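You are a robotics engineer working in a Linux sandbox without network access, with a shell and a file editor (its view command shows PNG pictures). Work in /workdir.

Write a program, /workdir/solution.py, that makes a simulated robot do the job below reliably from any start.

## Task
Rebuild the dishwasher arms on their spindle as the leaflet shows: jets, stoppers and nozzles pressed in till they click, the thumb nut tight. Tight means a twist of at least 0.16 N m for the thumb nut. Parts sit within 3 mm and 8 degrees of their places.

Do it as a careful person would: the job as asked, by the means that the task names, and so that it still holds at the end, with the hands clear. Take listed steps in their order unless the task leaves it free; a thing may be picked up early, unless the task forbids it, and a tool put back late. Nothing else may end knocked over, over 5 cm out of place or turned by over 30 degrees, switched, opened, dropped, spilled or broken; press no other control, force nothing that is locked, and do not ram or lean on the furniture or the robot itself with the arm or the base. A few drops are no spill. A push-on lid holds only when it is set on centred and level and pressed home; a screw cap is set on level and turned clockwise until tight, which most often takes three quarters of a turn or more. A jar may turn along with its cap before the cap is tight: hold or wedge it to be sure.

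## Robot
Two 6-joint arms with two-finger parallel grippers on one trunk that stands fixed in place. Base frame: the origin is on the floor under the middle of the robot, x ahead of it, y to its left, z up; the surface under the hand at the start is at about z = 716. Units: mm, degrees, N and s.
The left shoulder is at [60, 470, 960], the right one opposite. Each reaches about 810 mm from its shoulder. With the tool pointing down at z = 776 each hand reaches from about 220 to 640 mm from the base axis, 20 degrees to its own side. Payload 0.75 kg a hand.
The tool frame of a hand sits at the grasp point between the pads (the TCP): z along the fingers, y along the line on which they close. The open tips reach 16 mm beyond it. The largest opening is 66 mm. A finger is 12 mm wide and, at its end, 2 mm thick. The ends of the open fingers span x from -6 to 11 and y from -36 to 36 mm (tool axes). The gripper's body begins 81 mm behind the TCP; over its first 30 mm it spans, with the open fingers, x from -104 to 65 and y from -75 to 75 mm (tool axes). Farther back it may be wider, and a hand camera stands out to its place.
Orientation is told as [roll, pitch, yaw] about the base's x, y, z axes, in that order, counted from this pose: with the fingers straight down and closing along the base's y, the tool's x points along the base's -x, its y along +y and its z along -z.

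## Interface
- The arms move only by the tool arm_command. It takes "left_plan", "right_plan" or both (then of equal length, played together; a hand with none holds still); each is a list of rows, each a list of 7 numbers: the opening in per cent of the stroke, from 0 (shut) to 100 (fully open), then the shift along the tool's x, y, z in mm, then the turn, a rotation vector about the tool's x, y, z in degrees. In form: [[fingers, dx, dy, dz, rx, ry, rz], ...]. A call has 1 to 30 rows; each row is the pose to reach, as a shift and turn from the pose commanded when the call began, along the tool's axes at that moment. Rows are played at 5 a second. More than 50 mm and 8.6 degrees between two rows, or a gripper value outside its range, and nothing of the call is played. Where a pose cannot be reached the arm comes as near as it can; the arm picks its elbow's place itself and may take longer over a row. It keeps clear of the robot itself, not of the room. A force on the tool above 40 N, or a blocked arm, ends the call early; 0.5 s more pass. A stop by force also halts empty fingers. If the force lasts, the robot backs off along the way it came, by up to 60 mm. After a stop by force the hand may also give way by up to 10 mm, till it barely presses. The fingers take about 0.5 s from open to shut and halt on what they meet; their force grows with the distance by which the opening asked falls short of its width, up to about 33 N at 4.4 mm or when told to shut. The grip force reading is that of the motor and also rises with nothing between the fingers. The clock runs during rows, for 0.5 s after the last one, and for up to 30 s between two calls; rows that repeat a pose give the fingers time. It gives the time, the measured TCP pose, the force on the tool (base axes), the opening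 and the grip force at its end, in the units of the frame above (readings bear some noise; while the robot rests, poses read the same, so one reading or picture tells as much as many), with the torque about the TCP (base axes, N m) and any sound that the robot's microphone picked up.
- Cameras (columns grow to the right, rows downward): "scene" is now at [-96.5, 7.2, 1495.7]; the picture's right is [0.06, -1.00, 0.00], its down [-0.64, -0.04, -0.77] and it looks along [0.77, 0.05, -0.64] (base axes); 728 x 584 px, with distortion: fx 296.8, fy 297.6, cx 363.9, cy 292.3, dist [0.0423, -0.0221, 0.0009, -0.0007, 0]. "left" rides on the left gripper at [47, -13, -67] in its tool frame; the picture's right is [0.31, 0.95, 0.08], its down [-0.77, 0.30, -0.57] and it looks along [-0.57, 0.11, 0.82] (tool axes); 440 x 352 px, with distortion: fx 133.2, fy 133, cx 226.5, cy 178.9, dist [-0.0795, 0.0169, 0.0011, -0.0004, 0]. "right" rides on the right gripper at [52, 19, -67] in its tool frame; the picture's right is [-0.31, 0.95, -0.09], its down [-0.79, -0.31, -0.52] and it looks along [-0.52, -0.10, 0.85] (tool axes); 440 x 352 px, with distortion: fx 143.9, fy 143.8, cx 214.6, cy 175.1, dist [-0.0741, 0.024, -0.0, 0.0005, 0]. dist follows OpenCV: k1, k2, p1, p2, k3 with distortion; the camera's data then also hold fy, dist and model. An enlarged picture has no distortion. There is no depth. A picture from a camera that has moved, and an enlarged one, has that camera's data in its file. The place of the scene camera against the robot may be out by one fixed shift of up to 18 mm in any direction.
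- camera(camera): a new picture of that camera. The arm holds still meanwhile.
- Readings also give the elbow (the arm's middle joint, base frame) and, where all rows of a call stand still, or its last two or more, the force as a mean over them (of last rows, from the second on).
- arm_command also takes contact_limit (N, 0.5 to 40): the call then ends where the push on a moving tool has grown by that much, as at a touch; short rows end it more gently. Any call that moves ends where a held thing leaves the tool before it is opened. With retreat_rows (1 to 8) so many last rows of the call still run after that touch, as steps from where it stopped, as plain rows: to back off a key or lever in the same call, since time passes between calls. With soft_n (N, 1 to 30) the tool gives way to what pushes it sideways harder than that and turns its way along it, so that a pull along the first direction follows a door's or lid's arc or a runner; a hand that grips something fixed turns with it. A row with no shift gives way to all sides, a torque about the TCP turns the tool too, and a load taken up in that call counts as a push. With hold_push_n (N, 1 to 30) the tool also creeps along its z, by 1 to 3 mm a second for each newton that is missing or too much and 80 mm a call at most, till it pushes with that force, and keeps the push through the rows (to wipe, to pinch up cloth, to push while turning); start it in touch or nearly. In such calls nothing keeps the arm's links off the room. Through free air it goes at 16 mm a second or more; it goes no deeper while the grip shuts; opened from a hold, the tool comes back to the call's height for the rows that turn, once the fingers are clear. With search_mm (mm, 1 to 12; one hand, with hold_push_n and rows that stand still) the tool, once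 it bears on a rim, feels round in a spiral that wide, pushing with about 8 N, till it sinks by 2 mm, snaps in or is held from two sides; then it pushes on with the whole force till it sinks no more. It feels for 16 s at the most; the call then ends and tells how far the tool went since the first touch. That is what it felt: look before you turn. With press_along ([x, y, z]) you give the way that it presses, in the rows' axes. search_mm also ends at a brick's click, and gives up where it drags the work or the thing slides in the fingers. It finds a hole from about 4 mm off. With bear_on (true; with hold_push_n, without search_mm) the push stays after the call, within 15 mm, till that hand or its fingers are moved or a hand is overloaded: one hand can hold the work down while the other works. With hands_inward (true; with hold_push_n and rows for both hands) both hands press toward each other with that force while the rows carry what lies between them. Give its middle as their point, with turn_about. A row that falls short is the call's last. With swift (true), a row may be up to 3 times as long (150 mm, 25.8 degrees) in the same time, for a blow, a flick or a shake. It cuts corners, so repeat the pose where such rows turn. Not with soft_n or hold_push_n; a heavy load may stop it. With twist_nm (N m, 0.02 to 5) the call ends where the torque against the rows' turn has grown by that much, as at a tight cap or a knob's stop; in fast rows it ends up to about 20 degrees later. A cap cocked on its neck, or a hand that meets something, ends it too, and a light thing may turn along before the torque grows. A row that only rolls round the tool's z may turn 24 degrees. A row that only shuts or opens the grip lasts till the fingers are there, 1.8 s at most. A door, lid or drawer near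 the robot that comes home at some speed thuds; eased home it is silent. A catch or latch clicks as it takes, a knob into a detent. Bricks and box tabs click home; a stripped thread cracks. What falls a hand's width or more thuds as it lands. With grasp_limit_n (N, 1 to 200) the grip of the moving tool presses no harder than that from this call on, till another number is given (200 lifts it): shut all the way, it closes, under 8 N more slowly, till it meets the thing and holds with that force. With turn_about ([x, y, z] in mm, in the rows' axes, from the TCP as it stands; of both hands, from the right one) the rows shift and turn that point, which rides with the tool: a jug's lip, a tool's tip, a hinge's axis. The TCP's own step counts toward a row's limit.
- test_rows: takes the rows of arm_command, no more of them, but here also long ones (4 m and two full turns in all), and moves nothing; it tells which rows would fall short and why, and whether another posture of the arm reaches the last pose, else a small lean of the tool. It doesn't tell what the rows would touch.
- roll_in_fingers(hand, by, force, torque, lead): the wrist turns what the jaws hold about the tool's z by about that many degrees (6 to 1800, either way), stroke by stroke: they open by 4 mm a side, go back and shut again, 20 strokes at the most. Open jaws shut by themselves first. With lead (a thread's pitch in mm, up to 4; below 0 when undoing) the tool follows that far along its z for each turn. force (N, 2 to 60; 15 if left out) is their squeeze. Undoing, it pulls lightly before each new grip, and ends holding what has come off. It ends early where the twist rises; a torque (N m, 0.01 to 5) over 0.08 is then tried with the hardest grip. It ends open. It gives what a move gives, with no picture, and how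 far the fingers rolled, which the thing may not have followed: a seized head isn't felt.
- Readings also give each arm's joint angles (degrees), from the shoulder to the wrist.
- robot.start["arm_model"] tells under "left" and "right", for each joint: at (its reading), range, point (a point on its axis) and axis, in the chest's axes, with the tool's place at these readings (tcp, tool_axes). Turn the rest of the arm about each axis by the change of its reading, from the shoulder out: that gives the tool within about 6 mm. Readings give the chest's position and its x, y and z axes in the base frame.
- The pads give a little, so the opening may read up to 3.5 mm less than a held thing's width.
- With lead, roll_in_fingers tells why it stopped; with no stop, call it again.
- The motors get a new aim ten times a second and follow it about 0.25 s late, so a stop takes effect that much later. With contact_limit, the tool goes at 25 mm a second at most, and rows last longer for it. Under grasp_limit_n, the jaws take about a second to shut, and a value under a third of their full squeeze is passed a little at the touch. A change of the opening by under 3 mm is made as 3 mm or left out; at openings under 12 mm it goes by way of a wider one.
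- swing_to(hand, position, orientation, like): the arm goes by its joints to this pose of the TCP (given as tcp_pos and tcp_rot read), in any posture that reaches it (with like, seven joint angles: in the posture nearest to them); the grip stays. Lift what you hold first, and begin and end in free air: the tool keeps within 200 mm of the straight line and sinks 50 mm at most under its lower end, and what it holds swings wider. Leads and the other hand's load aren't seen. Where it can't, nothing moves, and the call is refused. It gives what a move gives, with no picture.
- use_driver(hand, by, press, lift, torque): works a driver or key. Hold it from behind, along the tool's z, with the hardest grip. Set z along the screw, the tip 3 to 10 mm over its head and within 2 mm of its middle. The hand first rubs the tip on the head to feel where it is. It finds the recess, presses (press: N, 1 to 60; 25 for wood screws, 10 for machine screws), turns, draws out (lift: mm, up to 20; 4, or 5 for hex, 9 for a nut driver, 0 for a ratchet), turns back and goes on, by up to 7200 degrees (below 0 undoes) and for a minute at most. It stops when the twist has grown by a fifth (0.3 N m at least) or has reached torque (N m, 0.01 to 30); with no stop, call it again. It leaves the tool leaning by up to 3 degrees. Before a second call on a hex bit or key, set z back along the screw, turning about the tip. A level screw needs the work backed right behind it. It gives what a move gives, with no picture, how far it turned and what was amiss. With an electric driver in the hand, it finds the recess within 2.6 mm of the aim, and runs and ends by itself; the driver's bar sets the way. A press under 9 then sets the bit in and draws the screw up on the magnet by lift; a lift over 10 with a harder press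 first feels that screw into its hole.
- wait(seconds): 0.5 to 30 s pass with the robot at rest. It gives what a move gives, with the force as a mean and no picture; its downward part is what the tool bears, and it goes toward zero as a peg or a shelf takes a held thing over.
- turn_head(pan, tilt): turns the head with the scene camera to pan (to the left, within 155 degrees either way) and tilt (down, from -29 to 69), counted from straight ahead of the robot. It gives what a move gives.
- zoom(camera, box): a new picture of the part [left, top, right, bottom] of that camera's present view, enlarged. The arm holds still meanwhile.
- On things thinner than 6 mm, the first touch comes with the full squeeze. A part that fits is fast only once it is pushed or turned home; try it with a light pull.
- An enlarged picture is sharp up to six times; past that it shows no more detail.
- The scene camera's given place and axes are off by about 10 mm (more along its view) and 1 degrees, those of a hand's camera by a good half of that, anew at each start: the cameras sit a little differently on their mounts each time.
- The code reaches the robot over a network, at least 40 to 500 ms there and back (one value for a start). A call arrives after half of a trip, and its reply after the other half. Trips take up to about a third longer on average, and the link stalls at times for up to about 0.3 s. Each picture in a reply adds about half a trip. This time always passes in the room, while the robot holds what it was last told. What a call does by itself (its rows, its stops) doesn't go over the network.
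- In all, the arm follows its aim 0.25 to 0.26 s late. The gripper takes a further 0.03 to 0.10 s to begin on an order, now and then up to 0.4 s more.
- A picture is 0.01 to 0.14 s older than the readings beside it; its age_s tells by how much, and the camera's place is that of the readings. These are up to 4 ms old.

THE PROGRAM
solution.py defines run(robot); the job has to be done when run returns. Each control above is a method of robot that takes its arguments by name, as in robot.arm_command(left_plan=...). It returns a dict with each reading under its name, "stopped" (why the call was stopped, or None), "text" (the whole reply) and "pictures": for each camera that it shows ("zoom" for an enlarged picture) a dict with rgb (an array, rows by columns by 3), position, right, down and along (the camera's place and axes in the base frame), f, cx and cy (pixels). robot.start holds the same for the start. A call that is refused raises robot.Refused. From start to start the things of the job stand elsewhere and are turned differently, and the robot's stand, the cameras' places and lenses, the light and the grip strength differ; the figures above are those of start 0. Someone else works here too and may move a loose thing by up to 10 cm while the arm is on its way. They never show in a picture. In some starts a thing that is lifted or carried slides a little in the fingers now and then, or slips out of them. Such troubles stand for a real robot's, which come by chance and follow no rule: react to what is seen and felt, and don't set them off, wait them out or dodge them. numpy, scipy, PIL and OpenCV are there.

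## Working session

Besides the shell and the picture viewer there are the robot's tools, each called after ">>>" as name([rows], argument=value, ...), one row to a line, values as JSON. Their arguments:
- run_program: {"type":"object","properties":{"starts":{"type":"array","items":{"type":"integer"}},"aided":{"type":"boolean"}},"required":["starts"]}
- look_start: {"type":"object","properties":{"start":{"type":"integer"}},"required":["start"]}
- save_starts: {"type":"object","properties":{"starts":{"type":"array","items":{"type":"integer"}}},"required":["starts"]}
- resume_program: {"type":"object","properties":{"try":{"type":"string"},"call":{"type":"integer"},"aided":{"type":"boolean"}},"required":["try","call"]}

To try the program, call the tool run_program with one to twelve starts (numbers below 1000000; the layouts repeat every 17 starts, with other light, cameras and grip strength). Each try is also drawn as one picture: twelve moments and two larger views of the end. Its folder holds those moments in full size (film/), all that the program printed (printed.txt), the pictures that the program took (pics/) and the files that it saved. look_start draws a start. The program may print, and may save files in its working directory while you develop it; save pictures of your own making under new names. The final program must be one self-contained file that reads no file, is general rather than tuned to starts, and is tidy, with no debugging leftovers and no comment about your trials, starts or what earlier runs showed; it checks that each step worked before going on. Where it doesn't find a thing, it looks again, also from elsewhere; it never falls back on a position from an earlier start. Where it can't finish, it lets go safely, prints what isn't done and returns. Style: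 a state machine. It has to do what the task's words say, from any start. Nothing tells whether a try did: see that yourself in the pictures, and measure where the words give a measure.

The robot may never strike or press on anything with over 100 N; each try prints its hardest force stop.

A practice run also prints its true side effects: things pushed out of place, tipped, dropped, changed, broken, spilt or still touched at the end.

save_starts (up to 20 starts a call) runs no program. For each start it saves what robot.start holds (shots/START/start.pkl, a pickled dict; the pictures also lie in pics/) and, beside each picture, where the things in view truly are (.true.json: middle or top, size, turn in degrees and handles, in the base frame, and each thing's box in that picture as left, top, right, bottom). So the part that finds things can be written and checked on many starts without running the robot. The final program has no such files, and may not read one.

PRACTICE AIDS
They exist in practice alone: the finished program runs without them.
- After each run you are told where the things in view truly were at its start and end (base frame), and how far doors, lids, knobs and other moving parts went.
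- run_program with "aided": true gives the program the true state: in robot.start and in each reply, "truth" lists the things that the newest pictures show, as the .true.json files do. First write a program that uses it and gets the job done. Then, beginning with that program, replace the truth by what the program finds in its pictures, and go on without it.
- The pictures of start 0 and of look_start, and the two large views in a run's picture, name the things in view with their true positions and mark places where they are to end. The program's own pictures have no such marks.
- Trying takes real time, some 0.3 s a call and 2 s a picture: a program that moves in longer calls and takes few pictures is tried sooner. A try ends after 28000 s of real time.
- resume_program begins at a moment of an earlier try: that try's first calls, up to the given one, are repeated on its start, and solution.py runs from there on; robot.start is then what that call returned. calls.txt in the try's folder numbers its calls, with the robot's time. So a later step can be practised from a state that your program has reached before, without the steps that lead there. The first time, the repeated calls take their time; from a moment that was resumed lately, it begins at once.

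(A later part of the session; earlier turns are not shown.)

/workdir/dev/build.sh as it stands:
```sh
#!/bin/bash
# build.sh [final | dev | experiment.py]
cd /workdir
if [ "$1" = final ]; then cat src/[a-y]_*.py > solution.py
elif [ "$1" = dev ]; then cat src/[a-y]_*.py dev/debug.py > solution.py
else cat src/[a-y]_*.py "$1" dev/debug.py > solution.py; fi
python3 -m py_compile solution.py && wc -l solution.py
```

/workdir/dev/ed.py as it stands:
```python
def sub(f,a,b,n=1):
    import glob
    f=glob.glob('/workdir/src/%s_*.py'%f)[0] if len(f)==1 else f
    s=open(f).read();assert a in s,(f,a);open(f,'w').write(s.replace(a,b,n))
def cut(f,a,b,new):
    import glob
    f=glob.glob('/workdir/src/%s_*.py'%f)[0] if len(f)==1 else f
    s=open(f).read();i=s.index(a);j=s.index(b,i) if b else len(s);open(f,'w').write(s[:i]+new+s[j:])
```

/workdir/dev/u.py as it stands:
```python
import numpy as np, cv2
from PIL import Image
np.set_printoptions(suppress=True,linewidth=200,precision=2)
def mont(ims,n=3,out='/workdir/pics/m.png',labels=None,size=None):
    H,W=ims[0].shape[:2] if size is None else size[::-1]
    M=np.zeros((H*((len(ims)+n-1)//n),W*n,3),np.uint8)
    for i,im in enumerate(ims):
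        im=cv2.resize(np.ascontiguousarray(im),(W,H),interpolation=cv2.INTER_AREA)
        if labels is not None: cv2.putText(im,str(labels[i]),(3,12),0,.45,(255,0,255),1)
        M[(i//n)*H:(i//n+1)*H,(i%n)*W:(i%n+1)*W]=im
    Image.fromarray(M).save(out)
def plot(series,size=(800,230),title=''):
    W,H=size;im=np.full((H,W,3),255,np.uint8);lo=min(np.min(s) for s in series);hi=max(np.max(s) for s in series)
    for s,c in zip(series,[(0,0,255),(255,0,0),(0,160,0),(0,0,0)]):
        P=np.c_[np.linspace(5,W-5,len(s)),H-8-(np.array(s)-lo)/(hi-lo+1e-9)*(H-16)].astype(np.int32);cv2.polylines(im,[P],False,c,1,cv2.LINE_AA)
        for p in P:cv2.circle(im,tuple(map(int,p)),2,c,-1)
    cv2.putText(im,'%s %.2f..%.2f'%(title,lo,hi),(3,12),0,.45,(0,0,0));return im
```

```bash
cd /workdir; cat src/k_job.py
```

```text
# ---------------------------------------------------------------- the job

SHAFT_TOP, STUD_TOP = 105, 113
RELAY_COST = 4
ALIGNED = .7 * DEG
MOST_TROUBLES, MOST_VISITS = 12, 30     # for one part

Seat = namedtuple('Seat', 'kind holder place')
State = Enum('State', 'PREPARE CHOOSE FETCH SHIFT_RACK STEADY_RACK LEAVE_RACK RETURN_RACK PASS_ON THREAD INSERT PRESS '
                      'ALIGN SCREW TIGHTEN RECOVER BACK_OFF FREE_HANDS SEARCH FINISH DONE')


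class Job:
    """The state machine. Each state is a method that gives the next state; any trouble leads to RECOVER."""

    def __init__(self, robot):
        self.robot = robot
        self.bench = bench = Bench(robot)
        self.hands = self.puller, self.helper = Hand(bench, 'right'), Hand(bench, 'left')
        self.seats = [Seat(WASHER, bench.spindle, (0, 0, 35)),
                      Seat(WASH_ARM, bench.spindle, (0, 0, 41)),
                      *[Seat(JET, bench.wash_arm, (x, 0, 10)) for x in JET_HOLES],
                      *[Seat(STOPPER, bench.wash_arm, (x, 0, 10)) for x in STOPPER_HOLES],
                      Seat(BUSH, bench.spindle, (0, 0, 67)),
                      Seat(RINSE_ARM, bench.spindle, (0, 0, 83)),
                      *[Seat(NOZZLE, bench.rinse_arm, (x, 0, 6)) for x in NOZZLE_HOLES],
                      Seat(NUT, bench.spindle, (0, 0, 103))]
        self.fitted = {}        # seat: thing
        self.tight = set()      # (rack, kind of plug) that don't part by themselves
        self.homes = {}         # rack that was shifted: its first pose, and the web between its stoppers' holes
        self.visits = Counter()     # of each state, since the last part was fitted
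        self.twists = []
        self.seat = self.thing = self.origin = self.plan = self.failed = self.trouble = None
        self.state = State.PREPARE

    def run(self):
        while self.state is not State.DONE:
            self.visits[self.state] += 1
            try:
                self.state = getattr(self, self.state.name.lower())()
            except (Trouble, self.robot.Refused) as trouble:
                self.failed, self.trouble, self.state = self.state, str(trouble), State.RECOVER
            if self.visits[self.state] > MOST_VISITS:
                self.state = State.FINISH

    def open_seats(self):
        """The empty seats of the leaflet's present step."""
        seats = [seat for seat in self.seats if seat not in self.fitted]
        return [seat for seat in seats if seat.kind is seats[0].kind]

    def loose(self, kind):
        return [thing for thing in self.bench.all_of(kind) if thing not in self.fitted.values()]

    def other(self, hand):
        return self.hands[hand is self.hands[0]]

    def prepare(self):
        for hand in self.hands:
            hand.swing(hand.home)
        self.bench.aim_head()
        self.bench.survey()
        for hand in self.hands:
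            spot = min((rack.pose()[:3, 3] for rack in self.bench.all_of(RACK)), key=lambda spot: length(spot - hand.shoulder()))
            for height, lean, swing, hand.opening in ((110, 0, 0, 60), (70, 20, 35, 35), (60, 0, -35, 45)):
                hand.move(pinching(spot + UP * height, hand.outward(spot) + swing * DEG, lean * DEG))
                view = hand.view()
                view.absorb(list(hand.fingers.values()))
                view.absorb(self.bench.known())
            park(hand)
        return State.CHOOSE

    def choose(self):
        """Picks the next seat in the leaflet's order, a part for it and a way to get it there."""
        seats = self.open_seats()
        kind = seats[0].kind if seats else None
        if kind in (NUT, None):
            if self.homes and self.visits[State.RETURN_RACK] < 5:
                return State.RETURN_RACK
            if self.visits[State.ALIGN] < MOST_VISITS and self.skewed():
                return State.ALIGN
        if not seats:
            return State.FINISH
        loose = self.loose(kind)
        stuck = [thing for thing in loose if (thing.parent, kind) in self.tight]
        if self.helper.anchor and not stuck:
            return State.LEAVE_RACK
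        if not loose:
            raise Trouble(f'no {kind.name} is in sight')
        for self.seat, self.thing in itertools.product(seats, loose):
            if self.thing.parent is self.seat.holder and abs(self.thing.local[0, 3] - self.seat.place[0]) < 5:
                if self.seat.holder is self.bench.spindle:
                    return State.TIGHTEN if kind is NUT else self.tick_off()
                break
        else:
            self.seat = min(seats, key=lambda seat: apply(seat.holder.pose(), seat.place)[1])
            self.thing = min(stuck or loose, key=lambda thing: thing.pose()[1, 3])
            if stuck and not self.helper.anchor:
                return State.STEADY_RACK
        self.origin = self.thing.pose()
        self.plan_carry([hand for hand in self.hands if not hand.anchor], self.origin, list(grips(kind, self.origin)))
        return State.FETCH

    def plan_carry(self, hands, start, choices):
        """Plans to take the part to its seat or, where that is awkward, to a spot from which it is easy."""
        kind, relief = self.thing.kind, Relief(self.bench, self.thing)
        goals, spot = spun(kind, self.seat.holder.pose() @ frame(self.seat.place)), relief.free_spot(self.hands)
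        fitting = axial_grips if kind is NUT else grips
        self.plan = best_plan(hands, kind, start, axial_grips(kind, start) if kind is NUT else choices, goals, relief)
        log('PLAN', kind.name, self.seat.place, round(self.plan.cost, 1), self.plan.hand and (self.plan.hand.name, round(lean_of(start @ self.plan.hold) / DEG)))
        if self.plan.cost > RELAY_COST and kind not in ARMS:
            first = best_plan(hands, kind, start, choices, spun(kind, spot), relief)
            second = best_plan(self.hands, kind, spot, fitting(kind, spot), goals, relief)
            if first.cost + second.cost + RELAY_COST < self.plan.cost:
                self.plan, self.seat = first, None
                log('RELAY', round(first.cost, 1), round(second.cost, 1), first.hand.name, round(lean_of(start @ first.hold) / DEG), spot[:2, 3])
        if not self.plan.hand:
            raise Trouble(f'there is no way to grip the {kind.name}')

    def delivery(self):
        if not self.seat:
            return State.PASS_ON
        return State.SCREW if self.seat.kind is NUT else State.THREAD if self.seat.holder is self.bench.spindle else State.INSERT

    def fetch(self):
        """Picks the part up. A plug that brings its rack along is set down again."""
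        hand, thing, rack, seat = self.plan.hand, self.thing, self.thing.parent, self.thing.local
        park(self.other(hand))
        pick(hand, thing, self.plan.hold)
        if rack and rack.kind in ARMS:
            return State.PRESS
        if rack:
            if self.helper.anchor:
                self.helper.move(self.helper.pose(), push=20)
            if not (creeps_free if self.helper.anchor else comes_free)(hand, rack, seat):
                self.tight.add((rack, thing.kind))
                self.set_rack_down(hand, rack, seat)
                return State.CHOOSE
            rack.level(spread(1, 0, 0, 1))
        rise(hand, 25)
        return self.delivery()

    def set_rack_down(self, hand, rack, seat):
        plug = hand.held
        pose = plug.pose() @ inverse(seat)
        rack.put(None, flat(*pose[:2, 3], 0, yaw_of(pose)), spread(4, 0, 0, 4))
        hand.reset_trim()
        sink(hand, rack.pose() @ seat, 4)
        insist(release(hand, rack, seat, spread(.5, 1, 1)))

    def plugs_in(self, rack, kind):
        return [thing for thing in self.bench.all_of(kind) if thing.parent is rack]

    def steady_rack(self):
        """Has one hand keep a rack down by a stopper, so that the other can draw the tight plugs."""
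        rack, helper = self.thing.parent, self.helper
        relief = Relief(self.bench, rack)
        if station_cost(self.puller, helper, rack, rack.pose(), self.plugs_in(rack, self.thing.kind), relief) == np.inf:
            return State.SHIFT_RACK
        _, anchor, hold = steadying(helper, rack, rack.pose(), relief)
        park(self.puller)
        grasp(helper, anchor, hold)
        helper.anchor = anchor
        helper.move(helper.pose(), push=20)
        rack.unsettle(2)
        sight(helper, rack)
        return State.CHOOSE

    def shift_rack(self):
        """Takes a rack by a tight plug to where both hands get at it."""
        plug, rack, seat = self.thing, self.thing.parent, self.thing.local
        relief, around = Relief(self.bench, rack), Relief(self.bench, plug)
        choices = [(weakness, [grip]) for weakness, alike in grips(plug.kind, plug.pose()) for grip in alike]
        plans = (best_plan(self.hands, plug.kind, plug.pose(), choices, [station @ seat], around)
                 for station in stations(self.puller, self.helper, rack, self.plugs_in(rack, plug.kind), relief))
        plan = next((plan for plan in plans if plan.hand), None)
        if not plan:
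            raise Trouble('there is no room to work on the rack')
        web = np.mean([stopper.local[:3, 3] for stopper in self.plugs_in(rack, STOPPER)], 0) * AHEAD
        self.homes.setdefault(rack, (rack.pose(), web))
        park(self.other(plan.hand))
        pick(plan.hand, plug, plan.hold)
        way = best_way(rack.pose(), plan.goal @ inverse(seat), relief)
        rise(plan.hand, 4)
        slide(plan.hand, way, seat @ inverse(plug.offset()), 5)
        self.set_rack_down(plan.hand, rack, seat)
        return State.CHOOSE

    def leave_rack(self):
        park(self.puller)
        let_go(self.helper, STOPPER.width + SPARE_OPENING)
        rise(self.helper, 25)
        park(self.helper)
        return State.CHOOSE

    def pass_on(self):
        """Stands the part on a free spot."""
        hand, thing = self.plan.hand, self.thing
        with suppress(Lost):
            bring(hand, lambda: self.plan.goal, 0)
        sink(hand, self.plan.goal, 2)
        insist(release(hand, None, flat(*thing.pose()[:2, 3], 0, yaw_of(thing.pose())), spread(2, 0, 0, 2)))
        return State.CHOOSE

    def seated(self):
        """The part's pose on its holder when it is in its seat."""
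        return flat(*self.seat.place, yaw_of(inverse(self.seat.holder.pose()) @ self.plan.goal))

    def tick_off(self):
        self.fitted[self.seat] = self.thing
        self.visits.clear()
        return State.CHOOSE

    def thread(self):
        """Lowers the part over the spindle."""
        hand, spindle, local = self.plan.hand, self.seat.holder, self.seated()
        bring(hand, lambda: spindle.pose() @ local, STUD_TOP - 3 - local[2, 3])
        centre(hand, lambda: spindle.pose() @ local, SHAFT_TOP - local[2, 3])
        if sink(hand, spindle.pose() @ local, 8) > 3:
            raise Trouble(f'the {self.thing.kind.name} is stuck on the spindle')
        insist(release(hand, spindle, local, spread(.5, .5, .3, 3)))
        return self.tick_off()

    def insert(self):
        """Sets the plug into its hole."""
        hand, arm, local = self.plan.hand, self.seat.holder, self.seated()
        bring(hand, lambda: arm.pose() @ local, STEM, arm)
        centre(hand, lambda: arm.pose() @ local, STEM)
        return State.PRESS

    def press(self):
        """Pushes the plug till it clicks."""
        hand, plug, arm, local = self.plan.hand, self.thing, self.seat.holder, self.seated()
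        target, point, across = arm.pose() @ local @ inverse(plug.offset()), plug.offset()[:3, 3], arm.pose()[:3, 1]
        hand.heard = ''
        for push in (4, 5, *range(8, 37, 4)):
            target = shifted(target, UP * (apply(hand.pose(), point) - apply(target, point)))
            miss = hand.lower(target, point, np.outer(across, across) / 2, push=push)
            arm.loosen(spread(.1, .1, 1.5, 1.5))
            plug.unsettle()
            sight(hand)
            out = clearance(plug, arm, local)
            log('   push', push, miss.round(1), hand.force, apply(inverse(arm.pose() @ local), plug.pose()[:3, 3]).round(1), (arm.pose()[2, :2] / DEG).round(1), (plug.pose()[2, :2] / DEG).round(1))
            if hand.heard or push > 4 and out > STEM - 2:
                break
        arm.level(spread(.3, .2, .3, 2))
        log('RES pressed', push, miss.round(1), round(out, 1), hand.heard)
        if not hand.heard:
            raise Trouble(f'the {plug.kind.name} does not click')
        release(hand, arm, local, spread(.3, .5, .5))
        return self.tick_off()

    def screw(self):
        """Sets the nut on its stud and starts it on the thread, which a light pull proves."""
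        hand, nut, spindle = self.plan.hand, self.thing, self.seat.holder
        yaw = yaw_of(wound_back(hand, self.plan.goal @ inverse(nut.offset())) @ nut.offset())

        def on_stud():
            return flat(*apply(spindle.pose(), UP * STUD_TOP), yaw)

        bring(hand, on_stud, 3)
        centre(hand, on_stud, 4)
        sink(hand, on_stud(), 2)
        twirl(hand, self.twists, push=4)
        rise(hand, 10)
        nut.unsettle(3)
        sight(hand, nut)
        log('RES nut pulled', round(nut.pose()[2, 3], 1), hand.force)
        if nut.pose()[2, 3] > STUD_TOP + 4:
            raise Trouble('the thumb nut does not take the thread')
        release(hand, spindle, frame(UP * STUD_TOP), spread(.5, 2, 1))
        return State.TIGHTEN

    def tighten(self):
        """Gives the nut another stroke, or as much of one as makes it tight."""
        hand, nut, spindle = self.plan.hand, self.thing, self.seat.holder
        height = nut.offset()[2, 3]
        pick(hand, nut, inverse(nut.pose()) @ wound_back(hand, axial_grip(NUT, shifted(nut.pose(), UP), 0)))
        twist = twirl(hand, self.twists)
        release(hand, spindle, frame(UP * (height - PITCH / 2)), spread(.5, 1, 1))
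        log('RES nut at', nut.offset()[:3, 3])
        if twist < TIGHT or nut.offset()[2, 3] > SHAFT_TOP + 2.5:
            return State.TIGHTEN
        return self.tick_off()

    def return_rack(self):
        """Slides an emptied rack back to where it stood, with the fingers in the stoppers' holes."""
        rack, (home, web) = next(iter(self.homes.items()))
        relief = Relief(self.bench, rack)
        choices = [(0, [rack.pose() @ pinching(web + UP * pinch_height(RACK.grip[0], 0), bearing)]) for bearing in (0, np.pi)]
        plan = best_plan(self.hands, RACK, rack.pose(), choices, [home], relief)
        if not plan.hand:
            raise Trouble('the rack is out of reach')
        hand = plan.hand
        park(self.other(hand))
        pick(hand, rack, plan.hold)
        slide(hand, best_way(rack.pose(), home, relief), inverse(rack.offset()), 0)
        insist(release(hand, None, flat(*rack.pose()[:2, 3], 0, yaw_of(rack.pose())), spread(3, 0, 0, 3)))
        miss = gap(rack.pose(), home)
        log('RES rack back', (miss / MM_AND_DEGREES).round(1))
        if length(miss[:3]) < 20 and length(miss[3:]) < 12 * DEG:
            del self.homes[rack]
        return State.CHOOSE

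    def skewed(self):
        """The spray arms that don't lie along the spindle's plate."""
        arms = [self.bench.wash_arm, self.bench.rinse_arm]
        for hand in self.hands:
            park(hand)
        for arm in arms:
            arm.unsettle(5)
        self.bench.view_of(apply(arms[0].pose(), WASH_ARM.corners) * (1, 1, 1.3)).absorb(self.bench.riders(self.bench.spindle))
        log('RES skew', [round(wrapped(yaw_of(arm.offset()), np.pi) / DEG, 1) for arm in arms])
        return [arm for arm in arms if abs(wrapped(yaw_of(arm.offset()), np.pi)) > ALIGNED]

    def align(self):
        """Shuts the fingers round the place where an arm's end belongs, which brings it there."""
        arm = self.skewed()[0]
        bar, skew = arm.kind.solids[0], wrapped(yaw_of(arm.offset()), np.pi)
        end, most = bar.high[0] - 7, (STROKE / 2 - bar.high[1] - 5) / bar.high[0]
        holds = [flat(0, 0, 0, -np.clip(skew, -most, most)) @ pinching((side * end, 0, bar.high[2] - 5), bearing)
                 for side in (-1, 1) for bearing in (0, np.pi)]
        relief = Relief(self.bench, self.bench.spindle)
        hand, hold = min(itertools.product(self.hands, holds),
                         key=lambda way: strain(way[0], arm.pose() @ way[1], gripper_skin(STROKE), relief))
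        surround(hand, arm, hold, STROKE, arm.pose()[2, 3] + bar.high[2])
        hand.shut(hard=False)
        hand.open_to(STROKE)
        arm.put(arm.parent, arm.offset() @ flat(0, 0, 0, -np.clip(skew, -most, most)), spread(.3, .2, .3, 2))
        rise(hand, 40)
        sight(hand, arm)
        return State.CHOOSE

    def recover(self):
        """Takes stock after a step has failed."""
        reply = self.robot.wait(seconds=1)
        for hand in self.hands:
            hand.read(reply)
            hand.goal = hand.chain.angles(hand.aim)
        for arm in self.bench.wash_arm, self.bench.rinse_arm:
            if arm.parent is self.bench.spindle:
                arm.level(spread(.3, .2, .3, 4))
        carrying = any(hand.grips() for hand in self.hands)
        if carrying and self.failed in (State.THREAD, State.INSERT, State.PRESS, State.SCREW):
            return State.BACK_OFF
        return State.FREE_HANDS

    def back_off(self):
        """Lifts the part clear to try again. Every third time, or if it doesn't show, it is set down for a new grip."""
        hand, thing, kind = self.plan.hand, self.thing, self.thing.kind
        clear = STUD_TOP if self.seat.holder is self.bench.spindle else self.seat.holder.pose()[2, 3] + 20
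        rise(hand, max(clear - thing.pose()[2, 3], 0) + 20)
        thing.unsettle(3)
        if sight(hand, thing) or self.visits[State.BACK_OFF] % 3 == 0:
            self.seat = None
        relief = Relief(self.bench, thing)
        place = self.plan.goal if self.seat else self.origin if kind in ARMS else relief.free_spot(self.hands)
        self.plan = best_plan([hand], kind, thing.pose(), [(0, [hand.pose()])], spun(kind, place), relief)
        if not self.plan.hand:
            raise Trouble(f'the {kind.name} sits askew in the fingers')
        return self.delivery()

    def free_hands(self):
        """Sets down what is held, right where it is, and takes the hands out of the way."""
        for hand in sorted(self.hands, key=lambda hand: bool(hand.anchor)):
            thing = hand.held
            if self.failed is State.TIGHTEN:
                self.thing.put(self.bench.spindle, frame(UP * min(self.thing.pose()[2, 3], STUD_TOP)), spread(.5, 3, 1))
            elif thing:
                if hand.grips():
                    hand.reset_trim()
                    with suppress(Trouble):
                        sink(hand, shifted(thing.pose(), -UP * thing.pose()[2, 3]), 2)
                thing.forget()
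            if not hand.opening:
                let_go(hand, hand.width + SPARE_OPENING)
            park(hand)
        return State.SEARCH if self.visits[State.RECOVER] < MOST_TROUBLES else State.FINISH

    def search(self):
        self.bench.survey()
        return State.CHOOSE

    def finish(self):
        """Takes the hands clear and tells what is left to do."""
        for hand in self.hands:
            with suppress(Trouble, self.robot.Refused):
                park(hand)
        undone = [f'{count} x {name} not fitted' for name, count in
                  Counter(seat.kind.name for seat in self.seats if seat not in self.fitted).items()]
        undone += ['a rack is not back in its place'] * len(self.homes)
        print(f'Not done: {", ".join(undone)}. Last trouble: {self.trouble}.' if undone else 'The spray arms are rebuilt.')
        return State.DONE


def run(robot):
    Job(robot).run()
```

```bash
cd /workdir/dev; for f in rp.py snap.py variant.py x21.py pr.py ov sm lg resume.sh pic.py; do echo "## $f"; cat $f; done; nproc
```

```text
## rp.py
# rp.py RUN calls...: replays from the last snapshot and draws those pictures with the belief
import os;os.environ['OPENBLAS_NUM_THREADS']='1'
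import sys,pickle
from u import *
import lib
d='/workdir/runs/'+sys.argv[1];start,rec,files=lib.recpics(d);want=[min(i for i in files if i>=int(a)) for a in sys.argv[2:]]
snap=pickle.load(open(d+'/snap.pkl','rb'));n0=max(n for n in snap if n<min(want))
class End(BaseException):pass
class Mock:
    class Refused(Exception):pass
    i=n0
    def __getattr__(s,n):
        def f(**kw):
            if s.i>=len(rec) or s.i>=max(want):raise End()
            m,k,r=rec[s.i];s.i+=1
            if m!=n:print('diverged at',s.i,m,n);raise End()
            if isinstance(r,str):raise s.Refused(r)
            if n=='zoom':r['pictures']['zoom']['rgb']=np.array(Image.open(files[s.i]).convert('RGB'))
            return r
        return f
m=Mock();m.start=start;ims={}
def hook(view,sc):
    if m.i in want:ims[m.i]=lib.drawv(view)
G={'_HOOK':hook};exec(compile(open(os.environ.get('SOL',d+'/solution.py')).read(),'solution.py','exec'),G)
G['_Spy'](m);G['_REC']+=rec[:n0];job=G['_load'](snap[n0])
try:G.get('_jobrun',G['Job'].run)(job)
except End:pass
open('/tmp/replay.txt','w').write('\n'.join(G['_LOG'])+'\n')
os.system('rm -f /workdir/pics/m.png')
if ims:n=len(ims);mont(list(ims.values()),min(n,3),labels=list(ims),size=(660,528) if n<3 else (440,352))
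## snap.py
import os;os.environ['OPENBLAS_NUM_THREADS']='1'
import pickle,glob,sys
import numpy as np
def load(run,n,sol=None):
    d='/workdir/runs/'+run;G={'_HOOK':lambda *a:0}
    src=open(sol).read() if sol else ''.join(open(f).read() for f in sorted(glob.glob('/workdir/src/[a-y]_*.py')))+open('/workdir/dev/debug.py').read()
    exec(compile(src,'solution.py','exec'),G);st,rec=pickle.load(open(d+'/rec.pkl','rb'))
    G['_Spy'](type('R',(),dict(start=st,Refused=KeyError)));S=pickle.load(open(d+'/snap.pkl','rb'))
    return G,G['_load'](S[max(k for k in S if k<=n)]),rec
## variant.py
import pickle,sys
# variant.py "{start:'kinds to skip'}"
V=eval(sys.argv[1]);T={tuple(pickle.load(open('/workdir/shots/%d/start.pkl'%s,'rb'))['left_tcp_pos']):v for s,v in V.items()}
print('''
_init=Job.__init__
def _init2(self,robot):
    _init(self,robot)
    for p,v in %r.items():
        if length(np.array(p)-robot.start['left_tcp_pos'])<.6:
            self.seats=[s for s in self.seats if s.kind.name not in v.split(',')];log('RES variant',v)
Job.__init__=_init2
'''%T)
## x21.py
def _drops(job):
    b=job.bench;rng=np.random.default_rng(int(abs(job.robot.start['left_tcp_pos'][0])*10))
    job.prepare()
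    for kind,seat in [(WASHER,0),(BUSH,10),(NUT,16),(STOPPER,10),(STOPPER,10),(NOZZLE,10),(NOZZLE,10),(NOZZLE,10),(JET,10),(JET,10)]:
        L=b.all_of(kind)
        if kind is JET:L=[t for t in L if t.parent is not tightrack]
        if kind is STOPPER:tightrack=L[0].parent
        if not L:continue
        t=job.thing=L[0];rel=Relief(b,t)
        try:
            job.plan=best_plan(job.hands,kind,t.pose(),list(grips(kind,t.pose())),[t.pose()],rel);job.seat=None
            if not job.plan.hand:continue
            if job.fetch() is State.CHOOSE:continue
            h=job.plan.hand;d=(b.spindle.pose()-t.pose())[:3,3]*(1,1,0);s=rng.uniform(.15,.75)
            if rng.random()<.6:h.move(shifted(h.pose(),UP*90),20,lifting=1)
            else:rise(h,30)
            h.move(shifted(h.pose(),d*s*(.6 if h is job.helper else 1)),20,lifting=1);h.opening=kind.width+6
            h.move(shifted(h.pose(),unit(d)*40),15,lifting=1);t.forget();h.held=None
            log('RES drop',kind.name,h.reading[:3,3].round())
        except Trouble:
            job.recover();job.free_hands()
    for h in job.hands:park(h)
    _SNAP[len(_REC)]=_dump(job);log('RES survey')
    views=[b.view_of(TILE_CORNERS+(x,y,0)) for x,y in TILES]
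    T={tuple(t['centre']):t for _,_,r in _REC[-6:] for t in r['truth'] if max(t['size'])<40}
    known=[t.pose()[:2,3] for t in b.known() if t in b.small]
    for c,t in sorted(T.items(),key=lambda k:k[0][1]):
        p=apply(b.base.pose(),c)
        if min([length(p[:2]-k) for k in known],default=99)<22:continue
        h=job.hands[int(p[1]>0)];park(job.other(h));h.opening=40
        pose=pinching(np.r_[p[:2],65],h.outward(p),(10 if length((p-h.shoulder())[:2])<540 else 35)*DEG)
        if strain(h,pose,gripper_skin(40),Relief(b))==np.inf:log('RES far',t['name'],c,t['tilt']);continue
        travel(h,pose);v=h.view();_SNAP[len(_REC)]=_dump(job);log('RES close',t['name'],c,t['tilt'],t['yaw'],t['foot_top_z'])
_jobrun=Job.run
def _run2(self):
    (_drops if any(length(np.array(p)-self.robot.start['left_tcp_pos'])<.6 for p in _DROP) else _jobrun)(self)
Job.run=_run2
_DROP=[[285.4, 50.5, 1040.4], [289.6, -13.6, 999.1], [349.2, 55.8, 974.2], [343.1, 86.5, 1021.3]]
## pr.py
# pr.py RUN...: true foot height (over the level seat) through each press
import pickle,re,sys,numpy as np
for run in sys.argv[1:]:
    st,rec=pickle.load(open('/workdir/runs/%s/rec.pkl'%run,'rb'));L=open('/workdir/runs/%s/log.txt'%run).read().split('\n')
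    z0=st['truth'][0]['foot_top_z'][0] if 'rack' not in st['truth'][0]['name'] else 0;z0=min(t['foot_top_z'][0] for t in st['truth'])
    seq=[];nc=0;print(run)
    for l in L:
        m=re.match(r'\[(\d+)\] +(\w+) (.*)',l)
        if not m:continue
        n=int(m[1])
        if m[2]=='PLAN':kind=m[3].split()[0];x=int(re.search(r'\((-?\d+)',m[3])[1]);hd=m[3][m[3].rfind('(')+2:][:1]+m[3].split()[-1][:-1]
        if m[2]=='STATE' and m[3].startswith('insert'):seq=[];nc=0
        if m[2]=='centre':nc+=1;off=m[3][m[3].index('['):];o=np.array(off.strip('[]').split(),float);last=o if o[2]>-.3 or nc==1 else last
        if m[2]=='push':
            r=rec[n-1][2];p=np.array(r['pictures']['zoom']['position'])+80*np.array(r['pictures']['zoom']['along'])
            T=min((t for t in r['truth'] if kind in t['name']),key=lambda t:np.linalg.norm(p-t['centre']),default=None);A=[t for t in r['truth'] if t['name']==('rinse arm' if kind=='nozzle' else 'wash arm')]
            seq.append('%s/%s'%(T and int(T['foot_top_z'][0]-z0-(89 if kind=='nozzle' else 51)),A and A[0]['tilt']))
        if 'pressed' in l and (kind=='nozzle' or len(sys.argv)<3 or 'snap' not in l or abs(x)>130):print(' ',n,kind[:3],x,hd,'c%d'%nc,last[:2],*seq[:3],seq[-1],'snap'*('snap' in l))
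## ov
#!/bin/bash
# ov RUN...: one-paragraph overview
for d in "$@"; do echo -n "$d: "; grep "${P:-TROUBLE\|Error\|pressed\|drawn\|twirl\|skew\|rack back\|REFUSED}" /workdir/runs/$d/log.txt | sed 's/  */ /g;s/\. / /g;s/\[ /[/g;s/\.0 / /g;s/RES //;s/\(\.[0-9][0-9]\)[0-9]*/\1/g;s/(the readings are.*//;s/; the commanded.*//;s/, / /g;s/pressed \([0-9]*\) \[[^]]*\]/P\1/;s/ snap//;s/TROUBLE the/T/;s/ is not where it should be/ lost/;s/arm stopped in row.*hand): the//;s/ on the tool passed its limit at 40 N//;s/^\[\([0-9]*\)\]/\1/' | cut -c1-${W:-70} | tr '\n' '|' | cut -c1-${L:-1100}; echo; done
## sm
#!/bin/bash
# sm RUNPREFIX [pattern]
for d in /workdir/runs/$1*; do basename $d; grep "${2:-RES\|TROUBLE\|Error\|heard\|PLAN\|RELAY}" $d/log.txt | sed 's/  */ /g;s/\. / /g;s/\[ /[/g;s/\.0 / /g;s/RES //;s/\(\.[0-9]\)[0-9]*/\1/g;s/(the readings are.*//;s/; the commanded.*//;s/, / /g;s/arm_ //' | cut -c1-${W:-200}; done
## lg
#!/bin/bash
# lg RUN FROM TO [grep -v pattern]
awk -v a=$2 -v b=$3 '/^\[/{n=substr($1,2)+0} n>=a&&n<=b&&/^\[/' /workdir/runs/$1/log.txt | grep -v "${4:-NOTHING}" | sed 's/  */ /g;s/\[ /[/g;s/ \]/]/g;s/, / /g;s/fing:[0-9]* //g;s/arm_ //' | cut -c1-${W:-170}
## resume.sh
#!/bin/bash
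# resume.sh (dev|experiment.py) RUN:N ...: dev build that goes on from any of these snapshots
cd /workdir; dev/build.sh $1; shift
python3 - "$@" >> solution.py <<'P'
import pickle,base64,sys
out={}
for a in sys.argv[1:]:
    d,n=a.split(':');n=int(n);st,rec=pickle.load(open('runs/%s/rec.pkl'%d,'rb'));r=rec[n-1][2]
    key=tuple(r['right_tcp_pos']) if 'right_tcp_pos' in r else tuple(map(float,r['pictures']['zoom']['position']))
    out[key]=base64.b64encode(pickle.load(open('runs/%s/snap.pkl'%d,'rb'))[n])
print('_RESUME=%r'%out)
P
ls -la solution.py
## pic.py
from lib import *
# pic.py RUN n n ... [RUN n ...]: the latest zoom at or before each call
ims=[];lab=[]
for a in sys.argv[1:]:
    if '_' in a:st,rec,f=recpics('/workdir/runs/'+a);continue
    n=max(i for i in f if i<=int(a));ims.append(np.array(Image.open(f[n]).convert('RGB')));lab.append(n)
mont(ims,min(len(ims),3),labels=lab,size=(440,352) if len(ims)>2 else (660,528))
2
```

View /workdir/start0/pics/000_scene.png

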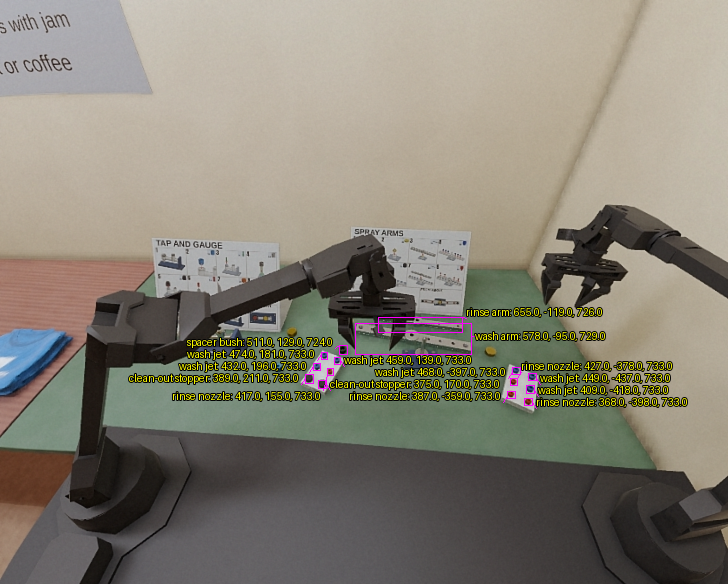

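```bash
cd /workdir/dev; python3 - <<'E'
from ed import *
sub('/workdir/dev/rp.py',"            return r\n","            if n=='camera':r['pictures']['scene']['rgb']=np.zeros((584,728,3),np.uint8)\n            return r\n")
E
./build.sh dev; for s in 0 1 2 3 4 5 6 8 13 16; do SOL=/workdir/solution.py python3 rp.py 047_start$s 13 2>&1 | tail -1; echo $s $(grep seam /tmp/replay.txt); done
```

```text
1993 solution.py
0 [11] RES seam [581. 292.] 0.42 [12] RES seam [ 560. -366.] 0.18
1 [11] RES seam [546. 293.] 0.5 [12] RES seam [ 641. -311.] 0.14
2 [11] RES seam [583. 164.] 0.6 [12] RES seam [ 504. -502.] 0.1
3 [11] RES seam [ 520. -407.] 0.16 [12] RES seam [513. 341.] 0.45
4 [11] RES seam [601. 181.] 0.54 [12] RES seam [701. 176.] 0.05
5 [11] RES seam [454. 134.] 0.12 [12] RES seam [591. 243.] 0.58
6 [11] RES seam [550. 187.] 0.49 [12] RES seam [ 565. -426.] 0.14
8 [11] RES seam [574. 289.] 0.43 [12] RES seam [593. 198.] 0.08
13 [11] RES seam [596. 90.] 0.07 [12] RES seam [565. 179.] 0.58
16 [11] RES seam [ 589. -371.] 0.12 [12] RES seam [547. 349.] 0.53
```

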